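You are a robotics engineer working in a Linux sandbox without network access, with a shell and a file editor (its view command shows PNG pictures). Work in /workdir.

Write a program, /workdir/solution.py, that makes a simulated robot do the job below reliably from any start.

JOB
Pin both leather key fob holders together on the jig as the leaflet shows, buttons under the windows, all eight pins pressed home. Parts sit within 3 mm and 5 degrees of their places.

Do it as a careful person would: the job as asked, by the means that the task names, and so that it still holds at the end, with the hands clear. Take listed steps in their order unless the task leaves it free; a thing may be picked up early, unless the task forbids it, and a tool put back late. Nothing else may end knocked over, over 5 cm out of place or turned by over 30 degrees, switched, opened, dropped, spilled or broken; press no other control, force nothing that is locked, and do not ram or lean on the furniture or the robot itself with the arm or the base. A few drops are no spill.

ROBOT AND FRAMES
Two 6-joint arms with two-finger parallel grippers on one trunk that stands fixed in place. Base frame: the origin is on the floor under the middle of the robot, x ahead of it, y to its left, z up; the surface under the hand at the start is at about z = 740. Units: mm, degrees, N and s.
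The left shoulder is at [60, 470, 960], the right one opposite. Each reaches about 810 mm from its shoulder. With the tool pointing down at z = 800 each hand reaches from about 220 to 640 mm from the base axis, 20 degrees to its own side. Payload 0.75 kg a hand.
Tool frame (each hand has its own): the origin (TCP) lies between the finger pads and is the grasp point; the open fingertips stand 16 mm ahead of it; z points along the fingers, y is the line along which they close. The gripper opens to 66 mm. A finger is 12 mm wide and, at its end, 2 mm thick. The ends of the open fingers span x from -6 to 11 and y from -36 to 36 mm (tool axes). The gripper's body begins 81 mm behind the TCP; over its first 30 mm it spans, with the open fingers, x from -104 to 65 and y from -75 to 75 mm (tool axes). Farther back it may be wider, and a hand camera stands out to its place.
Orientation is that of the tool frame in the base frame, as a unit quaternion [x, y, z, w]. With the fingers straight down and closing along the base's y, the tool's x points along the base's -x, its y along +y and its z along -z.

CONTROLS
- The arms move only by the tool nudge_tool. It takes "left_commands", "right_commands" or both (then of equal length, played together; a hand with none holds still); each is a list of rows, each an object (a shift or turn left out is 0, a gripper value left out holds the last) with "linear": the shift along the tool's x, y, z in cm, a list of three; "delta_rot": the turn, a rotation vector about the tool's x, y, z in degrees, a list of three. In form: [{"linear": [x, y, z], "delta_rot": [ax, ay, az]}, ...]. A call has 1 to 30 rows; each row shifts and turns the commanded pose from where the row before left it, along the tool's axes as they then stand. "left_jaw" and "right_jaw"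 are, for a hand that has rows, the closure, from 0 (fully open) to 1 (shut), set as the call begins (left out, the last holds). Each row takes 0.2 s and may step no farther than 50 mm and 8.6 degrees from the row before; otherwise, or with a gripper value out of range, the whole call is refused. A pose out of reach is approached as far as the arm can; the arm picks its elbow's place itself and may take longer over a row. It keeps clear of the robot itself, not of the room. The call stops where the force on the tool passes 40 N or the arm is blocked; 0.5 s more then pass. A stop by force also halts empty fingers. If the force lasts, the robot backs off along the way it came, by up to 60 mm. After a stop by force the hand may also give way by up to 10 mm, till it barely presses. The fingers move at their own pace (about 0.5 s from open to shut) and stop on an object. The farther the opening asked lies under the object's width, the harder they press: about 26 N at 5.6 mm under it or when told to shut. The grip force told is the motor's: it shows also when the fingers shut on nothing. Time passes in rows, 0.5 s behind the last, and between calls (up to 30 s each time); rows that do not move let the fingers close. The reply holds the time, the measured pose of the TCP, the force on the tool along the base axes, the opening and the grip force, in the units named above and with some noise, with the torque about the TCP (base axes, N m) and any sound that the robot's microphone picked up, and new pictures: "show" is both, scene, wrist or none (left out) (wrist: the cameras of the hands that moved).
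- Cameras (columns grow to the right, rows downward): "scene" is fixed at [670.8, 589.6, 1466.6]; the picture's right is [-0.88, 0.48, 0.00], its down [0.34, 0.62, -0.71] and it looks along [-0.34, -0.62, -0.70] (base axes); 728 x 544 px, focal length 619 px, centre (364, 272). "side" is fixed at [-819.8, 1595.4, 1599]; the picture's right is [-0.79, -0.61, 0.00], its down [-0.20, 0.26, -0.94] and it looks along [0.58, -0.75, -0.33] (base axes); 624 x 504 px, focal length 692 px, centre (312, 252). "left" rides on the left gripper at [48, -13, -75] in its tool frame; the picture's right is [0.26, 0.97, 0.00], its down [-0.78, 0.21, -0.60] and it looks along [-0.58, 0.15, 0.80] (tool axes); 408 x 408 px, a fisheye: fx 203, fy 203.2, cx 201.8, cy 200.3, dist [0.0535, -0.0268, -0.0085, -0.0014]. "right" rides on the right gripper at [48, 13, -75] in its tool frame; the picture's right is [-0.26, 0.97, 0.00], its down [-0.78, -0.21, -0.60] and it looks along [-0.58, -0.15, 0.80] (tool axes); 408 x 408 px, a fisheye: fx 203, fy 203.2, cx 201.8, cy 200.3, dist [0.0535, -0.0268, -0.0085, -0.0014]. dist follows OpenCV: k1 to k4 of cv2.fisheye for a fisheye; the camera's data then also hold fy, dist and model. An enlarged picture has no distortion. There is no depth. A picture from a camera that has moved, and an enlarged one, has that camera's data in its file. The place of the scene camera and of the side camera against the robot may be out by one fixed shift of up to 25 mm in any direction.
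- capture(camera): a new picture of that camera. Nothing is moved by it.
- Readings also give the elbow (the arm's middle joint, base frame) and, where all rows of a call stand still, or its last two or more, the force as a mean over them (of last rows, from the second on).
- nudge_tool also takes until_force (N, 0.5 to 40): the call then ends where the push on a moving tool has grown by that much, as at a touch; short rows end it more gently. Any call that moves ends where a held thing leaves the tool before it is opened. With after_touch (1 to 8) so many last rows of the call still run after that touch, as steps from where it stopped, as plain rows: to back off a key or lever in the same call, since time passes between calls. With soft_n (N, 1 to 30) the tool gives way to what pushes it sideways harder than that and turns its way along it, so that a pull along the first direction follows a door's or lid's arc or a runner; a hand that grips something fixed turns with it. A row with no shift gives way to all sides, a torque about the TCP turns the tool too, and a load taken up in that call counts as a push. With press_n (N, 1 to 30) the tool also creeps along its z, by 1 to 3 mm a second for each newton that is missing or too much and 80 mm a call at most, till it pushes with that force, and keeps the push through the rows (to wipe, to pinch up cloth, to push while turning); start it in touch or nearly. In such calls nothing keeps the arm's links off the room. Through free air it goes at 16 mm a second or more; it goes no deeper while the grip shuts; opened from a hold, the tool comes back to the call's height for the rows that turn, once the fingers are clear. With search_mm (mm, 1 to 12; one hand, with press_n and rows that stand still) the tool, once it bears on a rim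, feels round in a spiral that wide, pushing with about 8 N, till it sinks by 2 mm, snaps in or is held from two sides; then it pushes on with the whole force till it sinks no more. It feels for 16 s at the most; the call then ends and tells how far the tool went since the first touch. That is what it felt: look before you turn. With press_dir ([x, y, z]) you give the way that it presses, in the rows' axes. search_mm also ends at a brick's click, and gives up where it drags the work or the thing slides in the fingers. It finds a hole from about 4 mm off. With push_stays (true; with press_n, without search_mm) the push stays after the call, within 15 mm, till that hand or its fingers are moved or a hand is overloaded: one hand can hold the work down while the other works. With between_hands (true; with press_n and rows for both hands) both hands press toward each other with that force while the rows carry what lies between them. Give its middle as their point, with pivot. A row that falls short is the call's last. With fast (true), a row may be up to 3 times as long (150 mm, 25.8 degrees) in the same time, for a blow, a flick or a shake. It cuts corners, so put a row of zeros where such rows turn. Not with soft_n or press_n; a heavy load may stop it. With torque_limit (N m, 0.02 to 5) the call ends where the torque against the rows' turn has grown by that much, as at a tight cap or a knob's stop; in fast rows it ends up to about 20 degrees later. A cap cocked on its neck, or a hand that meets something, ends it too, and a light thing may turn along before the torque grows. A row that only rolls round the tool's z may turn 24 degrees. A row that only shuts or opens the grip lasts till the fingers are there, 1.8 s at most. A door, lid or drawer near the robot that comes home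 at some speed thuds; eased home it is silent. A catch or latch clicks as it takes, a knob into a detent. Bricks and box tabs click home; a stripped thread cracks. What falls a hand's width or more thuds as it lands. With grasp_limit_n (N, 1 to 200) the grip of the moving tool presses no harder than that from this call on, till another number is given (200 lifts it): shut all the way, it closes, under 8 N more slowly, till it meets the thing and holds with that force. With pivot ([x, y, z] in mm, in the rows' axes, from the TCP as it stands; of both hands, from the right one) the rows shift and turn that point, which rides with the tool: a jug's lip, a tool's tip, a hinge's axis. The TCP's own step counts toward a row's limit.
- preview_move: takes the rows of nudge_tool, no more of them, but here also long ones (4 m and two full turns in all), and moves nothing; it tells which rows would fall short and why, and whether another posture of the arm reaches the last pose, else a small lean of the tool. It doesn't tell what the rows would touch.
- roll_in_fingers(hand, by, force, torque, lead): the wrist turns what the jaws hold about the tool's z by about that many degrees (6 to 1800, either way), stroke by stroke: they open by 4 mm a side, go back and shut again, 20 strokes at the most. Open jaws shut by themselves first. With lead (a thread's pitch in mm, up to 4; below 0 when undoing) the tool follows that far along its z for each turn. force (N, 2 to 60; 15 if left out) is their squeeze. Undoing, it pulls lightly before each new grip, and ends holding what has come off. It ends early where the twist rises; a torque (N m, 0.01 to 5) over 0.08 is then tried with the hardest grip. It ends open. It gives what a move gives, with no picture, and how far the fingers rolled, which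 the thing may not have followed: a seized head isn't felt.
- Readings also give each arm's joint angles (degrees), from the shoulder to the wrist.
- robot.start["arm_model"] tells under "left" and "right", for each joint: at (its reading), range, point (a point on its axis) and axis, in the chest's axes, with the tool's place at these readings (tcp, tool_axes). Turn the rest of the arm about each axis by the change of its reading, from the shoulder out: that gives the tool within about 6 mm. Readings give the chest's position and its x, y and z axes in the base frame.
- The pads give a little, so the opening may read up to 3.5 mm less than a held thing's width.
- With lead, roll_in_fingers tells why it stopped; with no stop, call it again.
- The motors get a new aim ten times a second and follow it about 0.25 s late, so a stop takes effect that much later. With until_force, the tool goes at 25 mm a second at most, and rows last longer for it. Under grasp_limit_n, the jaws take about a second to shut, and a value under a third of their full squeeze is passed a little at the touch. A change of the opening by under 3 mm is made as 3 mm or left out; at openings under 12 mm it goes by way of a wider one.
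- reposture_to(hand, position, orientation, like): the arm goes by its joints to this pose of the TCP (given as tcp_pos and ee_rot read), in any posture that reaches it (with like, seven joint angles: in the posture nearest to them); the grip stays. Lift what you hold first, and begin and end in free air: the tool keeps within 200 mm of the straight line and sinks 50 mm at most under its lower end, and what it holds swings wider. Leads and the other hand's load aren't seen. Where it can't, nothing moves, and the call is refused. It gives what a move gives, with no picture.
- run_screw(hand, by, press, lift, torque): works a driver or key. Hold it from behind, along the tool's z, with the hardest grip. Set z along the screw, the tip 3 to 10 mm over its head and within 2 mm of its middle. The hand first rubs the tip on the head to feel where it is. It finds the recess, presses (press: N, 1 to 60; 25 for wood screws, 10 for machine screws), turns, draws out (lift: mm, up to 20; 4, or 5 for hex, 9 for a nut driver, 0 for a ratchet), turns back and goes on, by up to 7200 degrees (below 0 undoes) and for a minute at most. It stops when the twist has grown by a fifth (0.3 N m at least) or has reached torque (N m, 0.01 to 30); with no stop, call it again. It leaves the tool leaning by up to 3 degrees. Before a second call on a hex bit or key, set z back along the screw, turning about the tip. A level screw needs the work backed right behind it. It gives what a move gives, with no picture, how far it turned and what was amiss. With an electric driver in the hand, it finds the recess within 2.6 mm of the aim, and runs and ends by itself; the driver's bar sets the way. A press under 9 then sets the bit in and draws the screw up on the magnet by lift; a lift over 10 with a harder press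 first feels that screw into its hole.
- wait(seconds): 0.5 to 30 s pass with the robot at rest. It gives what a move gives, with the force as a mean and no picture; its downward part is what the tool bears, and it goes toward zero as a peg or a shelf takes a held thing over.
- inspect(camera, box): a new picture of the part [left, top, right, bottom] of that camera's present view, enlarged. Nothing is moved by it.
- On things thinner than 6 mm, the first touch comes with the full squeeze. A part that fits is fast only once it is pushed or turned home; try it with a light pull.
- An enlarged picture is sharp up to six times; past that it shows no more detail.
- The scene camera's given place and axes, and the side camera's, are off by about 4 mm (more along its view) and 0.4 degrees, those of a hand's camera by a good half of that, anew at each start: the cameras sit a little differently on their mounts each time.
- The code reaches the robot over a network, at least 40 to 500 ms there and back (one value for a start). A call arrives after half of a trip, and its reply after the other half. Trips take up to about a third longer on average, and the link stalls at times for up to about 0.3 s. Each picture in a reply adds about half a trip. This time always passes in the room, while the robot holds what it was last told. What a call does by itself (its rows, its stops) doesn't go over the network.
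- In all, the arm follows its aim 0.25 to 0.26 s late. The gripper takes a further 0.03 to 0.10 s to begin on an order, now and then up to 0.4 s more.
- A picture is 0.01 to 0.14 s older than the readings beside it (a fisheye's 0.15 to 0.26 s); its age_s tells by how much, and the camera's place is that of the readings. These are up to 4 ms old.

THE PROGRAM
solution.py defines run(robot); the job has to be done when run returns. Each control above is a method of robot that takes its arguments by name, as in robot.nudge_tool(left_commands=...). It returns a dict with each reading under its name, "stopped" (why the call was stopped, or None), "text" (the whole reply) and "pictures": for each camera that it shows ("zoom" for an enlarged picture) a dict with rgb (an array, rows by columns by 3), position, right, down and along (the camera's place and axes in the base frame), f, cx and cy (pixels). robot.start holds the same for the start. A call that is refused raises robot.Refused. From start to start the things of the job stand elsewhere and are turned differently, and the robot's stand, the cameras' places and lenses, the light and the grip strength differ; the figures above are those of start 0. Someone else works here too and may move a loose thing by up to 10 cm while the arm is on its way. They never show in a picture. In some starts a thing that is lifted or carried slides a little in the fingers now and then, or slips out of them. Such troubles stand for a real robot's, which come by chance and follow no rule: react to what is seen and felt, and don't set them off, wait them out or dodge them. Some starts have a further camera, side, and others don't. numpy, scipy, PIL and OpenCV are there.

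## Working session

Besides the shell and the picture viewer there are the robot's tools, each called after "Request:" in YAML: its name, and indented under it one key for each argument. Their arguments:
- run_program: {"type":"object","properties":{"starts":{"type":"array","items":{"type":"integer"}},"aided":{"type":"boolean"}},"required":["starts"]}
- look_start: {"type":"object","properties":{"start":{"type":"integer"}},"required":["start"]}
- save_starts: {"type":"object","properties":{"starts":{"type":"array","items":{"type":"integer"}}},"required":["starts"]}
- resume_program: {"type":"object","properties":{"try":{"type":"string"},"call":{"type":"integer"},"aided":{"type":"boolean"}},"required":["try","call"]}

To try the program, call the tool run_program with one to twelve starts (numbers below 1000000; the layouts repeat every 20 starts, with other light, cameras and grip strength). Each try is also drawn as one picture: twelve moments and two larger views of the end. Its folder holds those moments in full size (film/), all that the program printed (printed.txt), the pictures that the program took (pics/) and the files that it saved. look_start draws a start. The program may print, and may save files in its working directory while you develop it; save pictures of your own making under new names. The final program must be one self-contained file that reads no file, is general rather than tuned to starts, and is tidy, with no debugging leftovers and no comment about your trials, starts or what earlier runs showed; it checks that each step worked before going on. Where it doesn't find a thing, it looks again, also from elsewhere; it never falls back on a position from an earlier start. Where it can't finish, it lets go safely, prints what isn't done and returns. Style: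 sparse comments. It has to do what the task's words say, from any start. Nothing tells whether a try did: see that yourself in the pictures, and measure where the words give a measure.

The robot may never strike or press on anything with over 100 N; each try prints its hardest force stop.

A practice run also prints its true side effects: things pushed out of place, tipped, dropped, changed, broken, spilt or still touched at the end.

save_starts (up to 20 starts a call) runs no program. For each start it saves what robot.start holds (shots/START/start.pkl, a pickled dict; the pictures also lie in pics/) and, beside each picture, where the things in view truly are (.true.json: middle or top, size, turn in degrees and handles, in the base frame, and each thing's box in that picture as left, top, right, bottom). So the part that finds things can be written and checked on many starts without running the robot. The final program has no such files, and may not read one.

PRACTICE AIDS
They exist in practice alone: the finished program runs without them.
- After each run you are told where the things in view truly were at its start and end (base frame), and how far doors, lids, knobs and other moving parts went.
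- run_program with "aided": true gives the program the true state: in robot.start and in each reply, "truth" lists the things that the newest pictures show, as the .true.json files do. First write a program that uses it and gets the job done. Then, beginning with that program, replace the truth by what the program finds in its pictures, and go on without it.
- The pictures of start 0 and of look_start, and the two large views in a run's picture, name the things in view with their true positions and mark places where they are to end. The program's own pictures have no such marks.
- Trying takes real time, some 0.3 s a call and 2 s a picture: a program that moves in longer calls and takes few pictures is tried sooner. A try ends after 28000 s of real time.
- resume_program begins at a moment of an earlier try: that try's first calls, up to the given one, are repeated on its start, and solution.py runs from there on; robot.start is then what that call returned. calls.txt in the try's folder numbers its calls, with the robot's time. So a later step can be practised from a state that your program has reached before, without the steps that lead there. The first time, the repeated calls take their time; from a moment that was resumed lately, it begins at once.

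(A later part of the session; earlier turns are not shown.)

```bash
cd /workdir; wc -l src/*; cat dev/mk.sh; cat src/a_geom.py src/b_model.py
```

```text
  114 src/a_geom.py
  301 src/b_model.py
  281 src/c_vision.py
  344 src/d_arm.py
  224 src/e_bench.py
  221 src/f_plan.py
  386 src/g_job.py
 1871 total
#!/bin/bash
# build solution.py from the src modules plus an experiment
cd /workdir; cat src/[a-${UPTO:-z}]_*.py "$@" > solution.py; python -c "import ast;ast.parse(open('solution.py').read())"
"""Pins two leather key fob holders together on their jig.

Millimetres and degrees throughout. The arms' readings are only a first guess: every grasp and
every placing is steered by fitting a 3D model of the kit to the hand cameras' pictures.
"""
import functools
import math
import re

import cv2
import numpy as np
from scipy.spatial import ConvexHull
from scipy.spatial.transform import Rotation

UP = np.array([0.0, 0.0, 1.0])


# ---------------------------------------------------------------- geometry

def unit(v):
    v = np.asarray(v, float)
    return v / (np.linalg.norm(v, axis=-1, keepdims=True) + 1e-12)


def turn(v):
    return cv2.Rodrigues(np.radians(np.asarray(v, float)))[0]


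def turn_of(R):
    return np.degrees(Rotation.from_matrix(R).as_rotvec())


def rot_y(a):
    c, s = math.cos(math.radians(a)), math.sin(math.radians(a))
    return np.array([[c, 0, s], [0, 1, 0], [-s, 0, c]])


def rot_z(a):
    c, s = math.cos(math.radians(a)), math.sin(math.radians(a))
    return np.array([[c, -s, 0], [s, c, 0], [0, 0, 1]])


def pose(p=(0, 0, 0), R=np.eye(3)):
    M = np.zeros(np.broadcast_shapes(np.shape(p)[:-1], np.shape(R)[:-2]) + (4, 4))
    M[..., :3, :3], M[..., :3, 3], M[..., 3, 3] = R, p, 1
    return M


def inv(M):
    return pose(-M[:3, :3].T @ M[:3, 3], M[:3, :3].T)


def apply(M, X):
    return np.asarray(X, float) @ M[:3, :3].T + M[:3, 3]


def shifted(M, d):
    return pose(M[..., :3, 3] + d, M[..., :3, :3])


def twist(x, centre):
    """The motion that turns by x[3:] about centre and shifts by x[:3]."""
    R = turn(x[3:])
    return pose(centre + x[:3] - R @ centre, R)


def gap_between(A, B):
    """Shift and turn that lead from pose A to pose B, in base axes."""
    return np.r_[B[:3, 3] - A[:3, 3], turn_of(B[:3, :3] @ A[:3, :3].T)]


def yaw_of(M):
    return math.degrees(math.atan2(M[1, 0], M[0, 0]))


def lean_of(M):
    return math.degrees(math.acos(np.clip(M[2, 2], -1, 1)))


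def wrap(a):
    return (a + 180) % 360 - 180


def frame_along(z):
    z = unit(z)
    x = unit(np.cross(UP, z)) if abs(z[2]) < 0.99 else unit(np.cross([0, 1, 0], z))
    return np.column_stack([x, np.cross(z, x), z])


def outline(a, b, r, z, centre=(0, 0), n=6):
    """A rounded rectangle of half sizes a and b, anticlockwise."""
    pts = []
    for k, (sx, sy) in enumerate(((1, 1), (-1, 1), (-1, -1), (1, -1))):
        for t in (np.linspace(0, 90, n + 1) if r > 0 else [45]):
            t = math.radians(t + 90 * k)
            pts.append([centre[0] + sx * (a - r) + r * math.cos(t), centre[1] + sy * (b - r) + r * math.sin(t), z])
    pts = np.array(pts)
    return pts[np.linalg.norm(pts - np.roll(pts, 1, 0), axis=1) > 1e-6]


def ring(r, z, centre=(0, 0), n=24):
    t = np.arange(n) * 2 * np.pi / n
    return np.column_stack([centre[0] + r * np.cos(t), centre[1] + r * np.sin(t), np.full(n, float(z))])


def along_loop(loop, step):
    """Evenly spaced points on a closed line, and its direction at each."""
    seg = np.roll(loop, -1, 0) - loop
    length = np.linalg.norm(seg, axis=1)
    ends = np.r_[0, np.cumsum(length)]
    n = max(8, int(round(ends[-1] / step)))
    s = (np.arange(n) + 0.5) * ends[-1] / n
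    i = np.searchsorted(ends, s) - 1
    return loop[i] + seg[i] * ((s - ends[i]) / length[i])[:, None], unit(seg[i])


# ---------------------------------------------------------------- the kit's shapes

# Colours as a share of the board's.
COLOURS = {
    "board": (1, 1, 1), "table": (.5, .6, .52), "wood": (.78, .6, .42), "ply": (.7, .55, .35),
    "nest": (.7, .72, .77), "label": (.33, .4, .55), "tan": (1, .76, .49), "green": (.28, .41, .31),
    "brown": (.6, .42, .33), "rack": (.97, .72, .48), "black": (.2, .2, .2), "blue": (.26, .33, .5),
    "red": (1.15, .4, .3), "white": (1.25, 1.25, 1.25), "brass": (.8, .6, .24), "steel": (.85, .85, .85),
    "finger": (.15, .15, .15), "paper": (1.35, 1.3, 1.2)}
LOG_COLOUR = {name: np.log(c) for name, c in COLOURS.items()}

TABLE_Z, BOARD_Z, NEST_Z, NEST_Y = 740.0, 752.0, 784.0, 56.0
BOARD_X, BOARD_Y = (-165.0, 115.0), 380.0
HOLES = [(x, y) for x in (36.5, -36.5) for y in (21.5, -21.5)]
FLANGE, WELT = 2.5, 5.0
LAYERS = {"plain shell": 1.2, "remote": 6.8, "welt": 3.4, "window shell": 8.7}
LEATHER = {1: "tan", -1: "green"}
REMOTE = {1: "black", -1: "blue"}
PIN_RADIUS, PIN_TOP, PIN_COLLAR, PIN_TIP = 6.1, 6.5, -16.0, -34.5
PAD = np.array([3.5, 0.0, 16.0])  # middle of the fingertips' ends, in tool axes


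def planes_of(points):
    eq = ConvexHull(points).equations
    eq = eq[np.unique(np.round(eq, 3) + 0.0, axis=0, return_index=True)[1]]
    return eq[:, :3], -eq[:, 3]


def prism(a, b, r, z0, z1, centre=(0, 0)):
    return np.vstack([outline(a, b, r, z0, centre, 3), outline(a, b, r, z1, centre, 3)])


class Solid:
    """A convex piece, perhaps with a convex pocket. A smooth one is seen by its silhouette."""

    def __init__(self, points, colour, pocket=None, smooth=False):
        self.points, self.colour, self.smooth = np.array(points, float), colour, smooth
        self.normals, self.offsets = planes_of(self.points)
        self.pocket = None if pocket is None else planes_of(pocket)
        self.centre = (self.points.min(0) + self.points.max(0)) / 2
        self.radius = np.linalg.norm(self.points - self.centre, axis=1).max()

    def hit(self, origin, rays):
        """Distance along each ray to this solid (inf for a miss) and the normal there."""
        near, far, face, _ = clip_rays(self.normals, self.offsets, origin, rays)
        normal = self.normals[face]
        if self.pocket is not None:
            p_near, p_far, _, p_face = clip_rays(*self.pocket, origin, rays)
            inside = (p_near < near) & (p_far > near)
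            near = np.where(inside, p_far, near)
            normal = np.where(inside[:, None], -self.pocket[0][p_face], normal)
        return np.where((near < far) & (near > 0), near, np.inf), normal


def clip_rays(normals, offsets, origin, rays):
    slope = rays @ normals.T
    slope[np.abs(slope) < 1e-9] = 1e-9
    t = (offsets - normals @ origin) / slope
    entering, leaving = np.where(slope < 0, t, -np.inf), np.where(slope > 0, t, np.inf)
    i, j, rows = entering.argmax(1), leaving.argmin(1), np.arange(len(rays))
    return entering[rows, i], leaving[rows, j], i, j


class Shape:
    """Solids, and the lines on them that show as edges. A line with an ink encloses a flat mark.

    The bulk, where given, is what the hands keep off in place of the solids.
    """

    def __init__(self):
        self.solids, self.lines, self.bulk = [], [], None

    def add(self, solid):
        self.solids.append(solid)
        return self

    def line(self, loop, ink=None, step=1.0):
        points, directions = along_loop(loop, step)
        self.lines.append((points, directions, ink, np.linalg.norm(np.ptp(loop, axis=0))))
        return self

    def block(self, a, b, r, z0, z1, colour, centre=(0, 0), pocket=None, foot=True, step=1.0):
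        cut = None if pocket is None else prism(*pocket[:3], pocket[3], z1 + 1, centre)
        self.add(Solid(prism(a, b, r, z0, z1, centre), colour, cut))
        self.line(outline(a, b, r, z1, centre), step=step)
        if foot:
            self.line(outline(a, b, r, z0, centre), step=step)
        if pocket is not None:
            self.line(outline(*pocket[:3], z1, centre), step=step)
        return self

    def holes(self, places, z, colour, r=1.6):
        for place in places:
            self.line(ring(r, z, place), LOG_COLOUR[colour] - 0.8, 0.5)
        return self


def platform_shape():
    return Shape().add(Solid(box((-300, 205), (-620, 620), (TABLE_Z, 845)), "finger"))


def board_shape():
    middle, half = sum(BOARD_X) / 2, (BOARD_X[1] - BOARD_X[0]) / 2
    s = Shape().add(Solid(prism(700, 900, 0, TABLE_Z - 20, TABLE_Z), "table"))
    s.block(half, BOARD_Y, 0, BOARD_Z - 0.3, BOARD_Z, "board", (middle, 0), foot=False, step=3)
    return s.add(Solid(prism(half, BOARD_Y, 0, TABLE_Z, BOARD_Z - 0.3, (middle, 0)), "ply"))


def rack_shape():
    s = Shape().block(12, 74, 0, 0, 21.2, "rack", foot=False, step=2)
    return s.holes([(0, y) for y in (-57, -19, 19, 57)], 21.2, "rack", 1.7)


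def rests_shape():
    """The blocks that the leather parts lie on at first."""
    s = Shape()
    for k in (1, -1):
        s.block(20, 12, 0, BOARD_Z, 759, "rack", (35, 155.3 * k), foot=False, step=2)
        for x, y in ((-1.5, 243.3), (71.5, 243.3), (-1.5, 331.3), (71.5, 331.3)):
            s.block(4, 14.7, 0, BOARD_Z, 759, "rack", (x, y * k), foot=False, step=2)
    return s


def jig_shape():
    """Its origin lies between the nests, level with their tops."""
    s = Shape().block(60, 100, 0, -31, -27.5, "black", (-6, 0), step=2)
    s.add(Solid(np.vstack([prism(58.6, 98.6, 0, -27.5, -16, (-6, 0)), outline(57, 97, 0, -14.2, (-6, 0))]),
                "wood", smooth=True))
    s.line(outline(5.2, 18.4, 0, -13.7, (-56, 0)), LOG_COLOUR["label"])
    for y in (NEST_Y, -NEST_Y):
        s.block(44, 29, 10, -14, 0, "nest", (0, y), (32.8, 21.3, 8, -6.5))
        s.holes([(hx, y + hy) for hx, hy in HOLES], 0, "nest", 1.5)
    return s


def plain_shape(colour):
    s = Shape().block(44, 29, 10, 0, FLANGE, colour, pocket=(29.7, 18.2, 7, -3.3))
    boss = np.vstack([prism(32.25, 20.75, 8, -4.5, 0), outline(30.75, 19.25, 7, -6, n=3)])
    s.add(Solid(boss, colour, prism(29.7, 18.2, 7, -3.3, 1)))
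    return s.holes(HOLES, FLANGE, colour)


def welt_shape():
    s = Shape().block(44, 29, 10, 0, WELT, "brown", pocket=(29.7, 18.2, 7, -1))
    s.block(8, 7, 3, 0, WELT, "brown", (-48, 0)).holes(HOLES, WELT, "brown")
    s.bulk = [solid.points for solid in s.solids] + [ring(13, WELT, (-64, 0))]
    return s


def window_shape(colour):
    s = Shape().block(44, 29, 10, 0, FLANGE, colour).holes(HOLES, FLANGE, colour)
    dome = np.vstack([prism(32.25, 20.75, 8, FLANGE, 10), outline(30.25, 18.75, 7, 12, n=3)])
    s.add(Solid(dome, colour, prism(8.1, 13, 4, 0, 13, (14.8, 0))))
    return s.line(outline(8.1, 13, 4, 11.7, (14.8, 0)))


def remote_shape(colour):
    body = [outline(22.1 + 6.9 * math.cos(t), 10.5 + 6.9 * math.cos(t), 0.7 + 6.9 * math.cos(t),
                    side * (2 + 6.9 * math.sin(t)), n=5)
            for side in (1, -1) for t in np.radians(np.linspace(0, 90, 6))]
    s = Shape().add(Solid(np.vstack(body), colour, smooth=True))
    for y, ink in ((5.67, "red"), (-5.67, "white")):
        s.line(outline(5.05, 4.6, 2.4, 9.6, (14.6, y)), LOG_COLOUR[ink], 0.7)
    return s


def pin_shape():
    """Its z runs from the tip to the head, its origin is the middle of the head."""
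    s = Shape()
    head = [(5.15, PIN_TOP), (6, 5.5), (PIN_RADIUS, 4.5), (PIN_RADIUS, -4.8), (5.7, -5.8), (2.8, -7.7)]
    for colour, profile in (("brass", head), ("brass", [(2.75, -7.7), (2.75, -11.9)]),
                            ("brass", [(2.75, -11.9), (3.85, -13.7), (3.85, PIN_COLLAR)]),
                            ("steel", [(1.12, PIN_COLLAR), (1.12, -29.7), (0.12, PIN_TIP)])):
        s.add(Solid(np.vstack([ring(r, z, n=20) for r, z in profile]), colour, smooth=True))
    return s


def leaflet_shape():
    """Its origin is the middle of its lower edge."""
    lean = pose(R=rot_y(30))
    s = Shape().add(Solid(apply(lean, box((0, 2), (-218, 218), (0, 291))), "paper"))
    s.line(apply(lean, [[0, -218, 0], [0, 218, 0], [0, 218, 291], [0, -218, 291]]), step=4)
    s.bulk = [apply(lean, box((-12, 2), (-235, 235), (z, z + 8))) for z in range(0, 310, 8)]
    return s


def box(xs, ys, zs):
    return np.array([[x, y, z] for x in xs for y in ys for z in zs], float)


def finger_shape(side):
    """In tool axes, for shut jaws; the first solid is the wedge that grips."""
    def section(back):
        return box((PAD[0] + 5 + 0.2 * back, PAD[0] - 5 - 0.35 * back),
                   (side * (0.1 * back - 0.13), side * (1.5 + 0.455 * back)), [PAD[2] - back])
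    s = Shape().add(Solid(np.vstack([section(0), section(62)]), "finger", smooth=True))
    knuckle = [[20 + 11.5 * math.cos(t), side * y, -53 + 11.5 * math.sin(t)] for t in np.arange(10) * np.pi / 5
               for y in (7, 34)]
    return s.add(Solid(np.vstack([knuckle, box((-29, 27), (side * 6, side * 34), (-48, -80))]), "finger"))


def palm_shape(side):
    s = Shape().add(Solid(box((-24, 27), (-77, 77), (-78, -104)), "finger"))
    s.add(Solid(box((-35, 35), (-35, 35), (-104, -230)), "finger"))
    s.add(Solid([[x, y, z] for y in (-28, 28) for x, z in ((-107, -96), (-122, -124), (-80, -146), (-20, -130),
                                                           (-20, -100))], "finger"))
    return s.add(Solid(box((27, 64), (-13 * side - 13, -13 * side + 13), (-70, -100)), "finger"))


class Body:
    def __init__(self, kind, shape, place, side=0):
        self.kind, self.shape, self.pose, self.side = kind, shape, place, side

    def __str__(self):
        return f"{self.shape.solids[0].colour} {self.kind}"

    @property
    def at(self):
        return self.pose[:3, 3]


def corners_of(body, margin=0.0):
    points = np.vstack([solid.points for solid in body.shape.solids])
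    return apply(body.pose, box(*zip(points.min(0) - margin, points.max(0) + margin)))


def surface_of(solids, step=1.5):
    points = []
    for solid in solids:
        for corner in solid.points[ConvexHull(solid.points).simplices]:
            n = int(np.ptp(corner, axis=0).max() / step) + 1
            a, b = np.triu_indices(n + 1)
            points.append(np.column_stack([a, b - a, n - b]) / n @ corner)
    return np.vstack(points)


# ---------------------------------------------------------------- keeping clear

MARGINS = np.array([1, 2, 3, 5, 8, 12, 18, 26])


@functools.lru_cache(None)
def rind_of(shape):
    points = surface_of(shape.solids)
    return points[np.unique(np.floor(points / 2.5), axis=0, return_index=True)[1]]


@functools.lru_cache(None)
def skin_of(shape):
    """Points over a part of the hand, closer together near the fingertips, each with its margin's number."""
    points = surface_of(shape.solids)
    level = np.searchsorted(MARGINS, np.minimum(0.4 + 0.06 * np.linalg.norm(points - PAD, axis=1), 8))
    cells = np.column_stack([np.floor(points / (1.2 + 1.3 * MARGINS[level])[:, None]), level])
    order = np.argsort(-np.linalg.norm(points - points.mean(0), axis=1))
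    keep = order[np.unique(cells[order], axis=0, return_index=True)[1]]
    return points[keep], level[keep]


class Terrain:
    """The height of whatever stands at each place, as it is and grown by a range of margins."""
    CORNER, SIZE = np.array([0, -700]), (900, 1400)

    def __init__(self, bodies):
        self.height = np.full(self.SIZE, TABLE_Z, np.float32)
        hulls = [apply(b.pose, points) for b in bodies for points in b.shape.bulk or [s.points for s in b.shape.solids]]
        for hull in sorted(hulls, key=lambda h: h[:, 2].max()):
            edge = cv2.convexHull(np.rint((hull[:, :2] - self.CORNER)[:, ::-1]).astype(np.int32))
            cv2.fillConvexPoly(self.height, edge, float(hull[:, 2].max()))

    def grown(self):
        maps = [self.height]
        for step in np.diff(MARGINS, prepend=0):
            maps.append(cv2.dilate(maps[-1], cv2.getStructuringElement(cv2.MORPH_ELLIPSE, (2 * step + 1,) * 2)))
        return np.array(maps[1:])

    def under(self, points, level=None):
        cell = np.clip(np.rint(points[..., :2] - self.CORNER).astype(int), 0, np.array(self.SIZE) - 1)
        i, j = cell[..., 0], cell[..., 1]
        return self.height[i, j] if level is None else self.grown[level, i, j]

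    def lowered(self, shape, place):
        """The pose moved up or down till the shape rests on something."""
        points = apply(place, rind_of(shape))
        return shifted(place, (self.under(points) - points[:, 2]).max() * UP)

    def clearance(self, arm, T, opening, wider=0, load=()):
        """How far the hand at each pose may sink before it comes within its margins of something."""
        parts = [skin_of(body.shape) for body in arm.fingers + [arm.palm]]
        parts.append((np.reshape(load, (-1, 3)), np.full(len(load), 2)))
        points, level = (np.concatenate(a) for a in zip(*parts))
        spread = np.repeat([f.side / 2 for f in arm.fingers] + [0, 0], [len(part[0]) for part in parts])
        opening, gaps = np.broadcast_to(opening, len(T)), [np.zeros(0)]
        for k in range(0, len(T), 200):
            M = T[k:k + 200]
            X = points @ np.swapaxes(M[:, :3, :3], 1, 2) + M[:, None, :3, 3]
            X += np.outer(opening[k:k + 200], spread)[..., None] * M[:, None, :3, 1]
            gaps.append((X[..., 2] - self.under(X, np.minimum(level + wider, 7)) - 0.6 * MARGINS[level]).min(1))
        return np.concatenate(gaps)
```

```bash
cd /workdir; cat src/d_arm.py
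```

```text
# ---------------------------------------------------------------- the arms

class Trouble(Exception):
    """A step did not work out; it may be tried again."""


def hinge(axis, angles):
    """Turns about the x (0), y (1) or z (2) axis, for any number of angles."""
    c, s = np.cos(np.radians(angles)), np.sin(np.radians(angles))
    i, j = (axis + 1) % 3, (axis + 2) % 3
    R = np.zeros(np.shape(angles) + (3, 3))
    R[..., axis, axis], R[..., i, i], R[..., j, j], R[..., i, j], R[..., j, i] = 1, c, c, -s, s
    return R


class Chain:
    """An arm's kinematics. Its angles are zero with the arm stretched straight up."""

    def __init__(self, start, side):
        model = start["arm_model"][side]
        P = np.array(model["point"]) + start["chest position"]
        upper = P[3] - P[1]
        self.shoulder = P[1]
        self.lengths = [np.linalg.norm(upper), np.linalg.norm(P[5] - P[3]), math.dist(model["tcp"], model["point"][5])]
        sign = math.copysign(1, model["axis"][0][2])
        crank = math.degrees(math.atan2(math.hypot(*upper[:2]), upper[2])) - model["at"][1]
        self.signs, self.zeros = np.array([sign, 1, 1, sign, 1, sign]), np.array([0, crank, -crank, 0, 0, 0])
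        self.low, self.high = (np.delete(model["range"], 2, 0) + self.zeros[:, None]).T
        self.low[2], self.low[4] = 14, 6

    def settle(self, angles, M):
        """The joint angles that agree best with the rounded readings of both the joints and the tool."""
        q = np.delete(angles, 2) * self.signs + self.zeros
        J = self.jacobian(q)
        return q + np.linalg.solve(J.T @ J + 1.2 * np.eye(6), J.T @ gap_between(self.forward(q), M))

    def links(self, q):
        """The tool's pose, and each joint's axis and a point on it."""
        R, p, axes, points = np.eye(3), self.shoulder, [], []
        for k, (axis, length) in enumerate(zip((2, 1, 1, 2, 1, 2), (0, *self.lengths[:2], 0, self.lengths[2], 0))):
            R = R @ hinge(axis, q[..., k])
            axes.append(R[..., axis])
            points.append(p + 0 * R[..., 2])
            p = p + R[..., 2] * length
        return pose(p, R), np.stack(axes, -2), np.stack(points, -2)

    def forward(self, q):
        return self.links(q)[0]

    def jacobian(self, q):
        M, axes, points = self.links(q)
        return np.hstack([np.radians(np.cross(axes, M[:3, 3] - points)), axes]).T

    def levers(self, q):
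        """How the hand's weight loads each joint."""
        M, axes, points = self.links(q)
        weight = M[..., :3, :] @ [-25, 0, -110, 1]
        return np.cross(weight[..., None, :] - points, axes)[..., 2] / [500, 500, 300, 100, 100, 100]

    def inverse(self, M):
        a, b, c = self.lengths
        w = M[..., :3, 3] - M[..., :3, 2] * c - self.shoulder
        d = np.minimum(np.linalg.norm(w, axis=-1), a + b - 1e-6)
        heading = np.degrees(np.arctan2(w[..., 1], w[..., 0]))
        slope = np.degrees(np.arctan2(np.hypot(w[..., 0], w[..., 1]), w[..., 2]))
        upper = slope - np.degrees(np.arccos((a * a + d * d - b * b) / (2 * a * d)))
        fore = slope + np.degrees(np.arccos((b * b + d * d - a * a) / (2 * b * d)))
        W = np.swapaxes(hinge(2, heading) @ hinge(1, fore), -1, -2) @ M[..., :3, :3]
        wrist = [np.arctan2(W[..., 1, 2], W[..., 0, 2]), np.arccos(np.clip(W[..., 2, 2], -1, 1)),
                 np.arctan2(W[..., 2, 1], -W[..., 2, 0])]
        return np.stack([heading, upper, fore - upper, *np.degrees(wrist)], -1)

    def room(self, q):
        """Degrees to the nearest limit, a straight elbow or wrist included."""
        return np.minimum(q - self.low, self.high - q).min(-1)


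class Calibration:
    """Where the tool truly is at given joint readings, learnt from the pictures by a Kalman filter.

    The state: a passing and a lasting offset of each joint, its sag, the shoulder's place, the tool's mount.
    """
    SPREAD = np.r_[0.1, 0.1, 0.1, 0.25, 0.2, 0.25, 1.5, 1.5, 1.5, 2, 2, 2, 0.01, 1.5, 1.5, 1.5, 1.5, 0.5,
                   20, 20, 5, 1.5, 1.5, 1.5, 0.4, 0.4, 0.4]

    def __init__(self, chain):
        self.chain, self.x, self.P = chain, np.zeros(len(self.SPREAD)), np.diag(self.SPREAD ** 2)

    def offsets(self, q):
        return self.x[:6] + self.x[6:12] + self.x[12:18] * self.chain.levers(q)

    def true_pose(self, q):
        M = self.chain.forward(q + self.offsets(q))
        return pose(self.x[18:21]) @ M @ twist(self.x[21:], np.zeros(3))

    def joints_for(self, T):
        true = self.chain.inverse(pose(-self.x[18:21]) @ T @ inv(twist(self.x[21:], np.zeros(3))))
        q = true - self.offsets(true - self.offsets(true))
        q[..., 2] *= true[..., 2] > 8
        return q

    def slopes(self, q):
        J, R = self.chain.jacobian(q + self.offsets(q)), self.true_pose(q)[:3, :3]
        return np.hstack([J, J, J * self.chain.levers(q), np.eye(6, 3), np.kron(np.eye(2), R)])

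    def spread(self, q):
        H = self.slopes(q)
        return np.linalg.cholesky(H @ self.P @ H.T + 1e-6 * np.eye(6))

    def age(self, travel):
        keep = math.exp(-travel / 150)
        self.x[:6] *= keep
        self.P[:6] *= keep
        self.P[:, :6] *= keep
        self.P[:6, :6] += np.diag(self.SPREAD[:6] ** 2) * (1 - keep ** 2)

    def doubt(self, factor):
        self.P[:6, :6] += np.diag((factor * self.SPREAD[:6]) ** 2)

    def learn(self, q, seen, information):
        floor = np.diag([0.1, 0.1, 0.1, 0.04, 0.04, 0.04]) ** 2
        H = self.slopes(q)
        S = H @ self.P @ H.T
        for _ in range(2):
            self.x += self.P @ H.T @ np.linalg.solve(S + 1e-5 * np.eye(6), gap_between(self.true_pose(q), seen))
        noise = np.linalg.inv(information + 1e-6 * np.eye(6)) + floor
        self.P -= self.P @ H.T @ np.linalg.solve(S + noise, H @ self.P)
        self.P = (self.P + self.P.T) / 2


class Friction:
    """Each joint rests a little off its command (sag), and follows it only beyond a dead band (play).

    Each move misses its aim by a new small shift, and each turn leaves a small error till the next.
    A Kalman filter learns the sags, the plays and that error.
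    """
    STIFFNESS = np.array([3000, 4700, 3900, 2700, 2700, 2700])  # N mm for each degree
    SHIFT_ERROR, TURN_ERROR = np.array([0.22, 0.22, 0.4]), 0.25

    def __init__(self):
        self.x = np.array([0, 0.4, -0.1, 0, 0, 0, 0.15, 0.85, 0.43, 0.16, 0.18, 0.17, 0, 0, 0])
        self.P = np.diag(np.r_[0.05, 0.2, 0.15, 0.08, 0.15, 0.05, 0.25 * self.x[6:12], 0, 0, 0] ** 2)
        self.gearing = np.zeros((6, 6))

    def response(self, q, command, x=None):
        x = self.x if x is None else x
        pull, play = command + x[..., :6] + x[..., 12:] @ self.gearing[:, 3:].T - q, np.abs(x[..., 6:12])
        return pull - 0.95 * np.clip(pull, -play, play)

    def lag(self, way):
        return self.x[:6] - 0.95 * way * self.x[6:12]

    def samples(self, n, rng):
        """States that may be the true one, and the errors of joint angles that a move may bring."""
        z = rng.standard_normal((n // 2, 18))
        z = np.vstack([z, -z]) / np.sqrt(np.mean(z ** 2, 0))
        x = self.x + z[:, :15] @ np.linalg.cholesky(self.P + 1e-9 * np.eye(15)).T
        return x, (self.SHIFT_ERROR * z[:, 15:]) @ self.gearing[:, :3].T

    def age(self, jacobian, travel, turned):
        self.gearing = np.linalg.inv(jacobian)
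        drift = np.array([0.2, 1, 1, 0.6, 0.6, 0.2, 0.2, 1, 0.6, 0.3, 0.3, 0.2, 0, 0, 0])
        self.P += np.diag(drift ** 2) * (1e-5 + min(4e-5 * travel, 0.004))
        if turned:
            self.x[12:], self.P[12:], self.P[:, 12:] = 0, 0, 0
            self.P[12:, 12:] = self.TURN_ERROR ** 2 * np.eye(3)

    def learn(self, q, command, moved):
        """Learns from the joints that have moved from q, or should have."""
        expected = self.response(q, command)
        way = np.sign(expected + moved)
        least = 0.05 * self.x[6:12] + 0.04
        H = np.hstack([np.eye(6), -0.95 * np.diag(way), self.gearing[:, 3:]])
        noise = (self.gearing[:, :3] * self.SHIFT_ERROR ** 2) @ self.gearing[:, :3].T
        noise += np.diag(np.where(way * moved > least, 0.03, np.where(way * expected > least, 0.07, 100)) ** 2)
        gain = self.P @ H.T @ np.linalg.inv(H @ self.P @ H.T + noise)
        self.x += gain @ np.clip(q + moved - command - H @ self.x, -1.5, 1.5)
        self.x[6:12] = np.clip(self.x[6:12], 0.05, 1.4)
        self.P -= gain @ H @ self.P


class Arm:
    """Moves are planned in joint angles and sent as rows, with each joint's friction allowed for."""

    def __init__(self, robot, side):
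        self.robot, self.side, self.sign = robot, side, 1 if side == "left" else -1
        self.chain = Chain(robot.start, side)
        self.calibration = Calibration(self.chain)
        self.friction = Friction()
        self.q, self.sounds = None, set()
        self.note(robot.start)
        self.command = self.chain.inverse(self.read)
        self.lens = View(robot.start["pictures"][side])
        self.camera = inv(self.read) @ self.lens.read
        self.fingers = [Body("finger", finger_shape(k), pose(), k) for k in (1, -1)]
        self.palm = Body("palm", palm_shape(self.sign), pose())
        self.held, self.hold = None, None

    def note(self, reply):
        def get(name):
            return np.array(reply[f"{self.side}_{name}"], float)
        self.reply, self.gap = reply, float(get("finger_gap"))
        self.sounds.update(re.findall(r"\w+", " ".join(re.findall(r"heard:.*", reply.get("text", "")))))
        self.force = get("mean force" if f"{self.side}_mean force" in reply else "ft_force")
        self.read = pose(get("tcp_pos"), Rotation.from_quat(get("ee_rot")).as_matrix())
        before, self.q = self.q, self.chain.settle(get("joint angles"), self.read)
        if before is not None:
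            self.calibration.age(1 + np.abs(self.q - before) @ [8, 8, 6, 3, 3, 1.5])

    @property
    def pose(self):
        return self.calibration.true_pose(self.q)

    def riders(self):
        """The hand's own parts and what it holds, each put where it now is."""
        T = self.palm.pose = self.pose
        for finger in self.fingers:
            finger.pose = T @ pose([0, finger.side * self.gap / 2, 0])
        if self.held:
            self.held.pose = T @ self.hold
        return self.fingers + [self.palm] + [self.held] * bool(self.held)

    def send(self, waypoints, still=0, opening=None, **options):
        """Commands these joint angles, a row each. Returns why the arm stopped early, or None."""
        rows, M = [], self.chain.forward(self.command)
        for q in waypoints:
            step = inv(M) @ self.chain.forward(q)
            shift, turned = step[:3, 3].round(1), turn_of(step[:3, :3]).round(2)
            rows.append({"linear": (shift / 10).tolist(), "delta_rot": turned.tolist()})
            M = M @ pose(shift, turn(turned))
        command = self.chain.inverse(M)
        self.friction.age(self.chain.jacobian(command), np.abs(command - self.command).sum(),
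                          any(any(row["delta_rot"]) for row in rows))
        rows += [{"linear": [0, 0, 0]}] * still
        if opening is not None:
            options[f"{self.side}_jaw"] = float(np.clip(1 - opening / 66, 0, 1))
        for k in range(0, len(rows), 30):
            self.note(self.robot.nudge_tool(**{f"{self.side}_commands": rows[k:k + 30]}, **options))
            if self.reply["stopped"]:
                self.command = self.q.copy()
                return self.reply["stopped"]
        self.command = command
        return None

    def line(self, a, b, step):
        """Joint angles from a to b, close enough for one row each."""
        for n in range(1 + int(np.abs(b - a).max() / 9), 200):
            points = np.linspace(a, b, n + 1)
            M = self.chain.forward(points)
            turned = Rotation.from_matrix(M[1:, :3, :3] @ np.swapaxes(M[:-1, :3, :3], 1, 2)).magnitude()
            if np.linalg.norm(np.diff(M[:, :3, 3], axis=0), axis=1).max() < step and np.degrees(turned.max()) < 8:
                break
        return list(points[1:])

    def follow(self, path, step=40, free=True, **options):
        """Goes through these joint angles; free says that nothing will be touched."""
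        waypoints, q, command = [], self.q, self.command
        for goal in path:
            before, moving = q, np.abs(goal - q) > 0.05
            lag = np.where(moving, self.friction.lag(np.sign(goal - q)), q - command)
            if np.abs(goal - q).max() > 0.5 and np.abs(q - lag - command).max() > 0.5:
                waypoints += self.line(command, q - lag, 45)
                command = q - lag
            waypoints += self.line(command, goal - lag, step)
            q, command = goal, goal - lag
        stopped = self.send(waypoints, **options)
        if free and not stopped:
            self.friction.learn(before, self.command, self.q - before)
        return stopped

    def straight(self, T):
        """Joint angles along the straight way to a true pose."""
        here = self.pose
        way = gap_between(here, T)
        n = int(max(np.linalg.norm(way[:3]) / 25, np.linalg.norm(way[3:]) / 10)) + 1
        return [self.calibration.joints_for(twist(way * k / n, here[:3, 3]) @ here) for k in range(1, n + 1)]

    def move(self, T, **options):
        return self.follow(self.straight(T), **options)

    def slide(self, shift, step=5, **options):
        """Shifts the command without turning it, which the arm follows more exactly than any turn."""
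        M, n = self.chain.forward(self.command), int(np.linalg.norm(shift) / step) + 1
        return self.send([self.chain.inverse(shifted(M, np.multiply(shift, k / n))) for k in range(1, n + 1)], **options)

    def trim(self, point, goal, weight, onward=0.0, push=None):
        """Brings a point given in tool axes to goal by the slide that is expected to miss least.

        A miss in height counts by weight, and the swerve that a further descent would begin with by
        onward. Where there may be a touch, push is its force, and the slide is kept short.
        """
        T, q, friction = self.pose, self.q, self.friction
        J = self.chain.jacobian(q + self.calibration.offsets(q))
        at_point = J[:3] + np.radians(np.cross(J[3:].T, T[:3, :3] @ point)).T
        per_shift = np.linalg.inv(self.chain.jacobian(self.command))[:, :3]
        loaded = self.command + np.degrees(at_point[2]) * (push or 0) / friction.STIFFNESS
        wanted, rng = goal - apply(T, point), np.random.default_rng(0)
        shift, (states, errors) = wanted, friction.samples(20, rng)
        thrift = 0.001 if push is None else 0.03 / (1 + push) ** 2
        for width in (8, 4, 2, 1, 0.4, 0.15):
            tries = shift + np.vstack([np.zeros(3), width * rng.standard_normal((150, 3))])
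            command = loaded + (tries @ per_shift.T)[:, None]
            moved = friction.response(q, command + errors, states)
            further = friction.response(q + moved, command - 3 * per_shift[:, 2], states)
            misses = (moved @ at_point.T - wanted) * [1, 1, weight], onward * (further @ at_point.T + 3 * UP) * [1, 1, 0.3]
            cost = sum(np.sum(miss ** 2, 2).mean(1) for miss in misses) + thrift * np.sum((tries - wanted) ** 2, 1)
            shift = tries[np.argmin(cost)]
        if self.slide(shift, 5, still=1 if push is None else 3):
            raise Trouble(f"the {self.side} hand met something")
        if push is None:
            friction.learn(q, self.command, self.q - q)

    def sink(self, point, goal, push=None):
        """Lowers the point to goal without turning back, steering as it goes."""
        for _ in range(8 if push is None else 5):
            above = (apply(self.pose, point) - goal)[2]
            if above < 0.7:
                break
            self.trim(point, goal + max(0.6 * above - 1.2, 0) * UP, 0.5 if above > 3 else 0.8, 0.7, push)

    def home_in(self, point, goal, tolerance, slack, push=None):
        """Trims till the point is at goal, within slack mm in height. Returns whether it got there."""
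        for _ in range(10):
            miss = apply(self.pose, point) - goal
            level = abs(miss[2]) < slack
            if level and np.abs(miss[:2]).max() < tolerance:
                return True
            self.trim(point, goal, 0.35 if level else 1.2, 0, push)
        return False

    def miss(self, T, points):
        """How far some points of the tool are off their places at pose T: aside at worst, and above."""
        off = apply(self.pose, points) - apply(T, points)
        return np.hypot(off[:, 0], off[:, 1]).max(), off[:, 2].mean()

    def set_jaws(self, opening, **options):
        return self.send([], 4, opening, **options)


def tool_axes(heading, tilt, roll=0.0):
    """Fingers down, leaning toward heading by tilt; with no roll the camera trails on the low side."""
    return hinge(2, heading) @ hinge(1, 180 - np.asarray(tilt, float)) @ hinge(2, roll)
```

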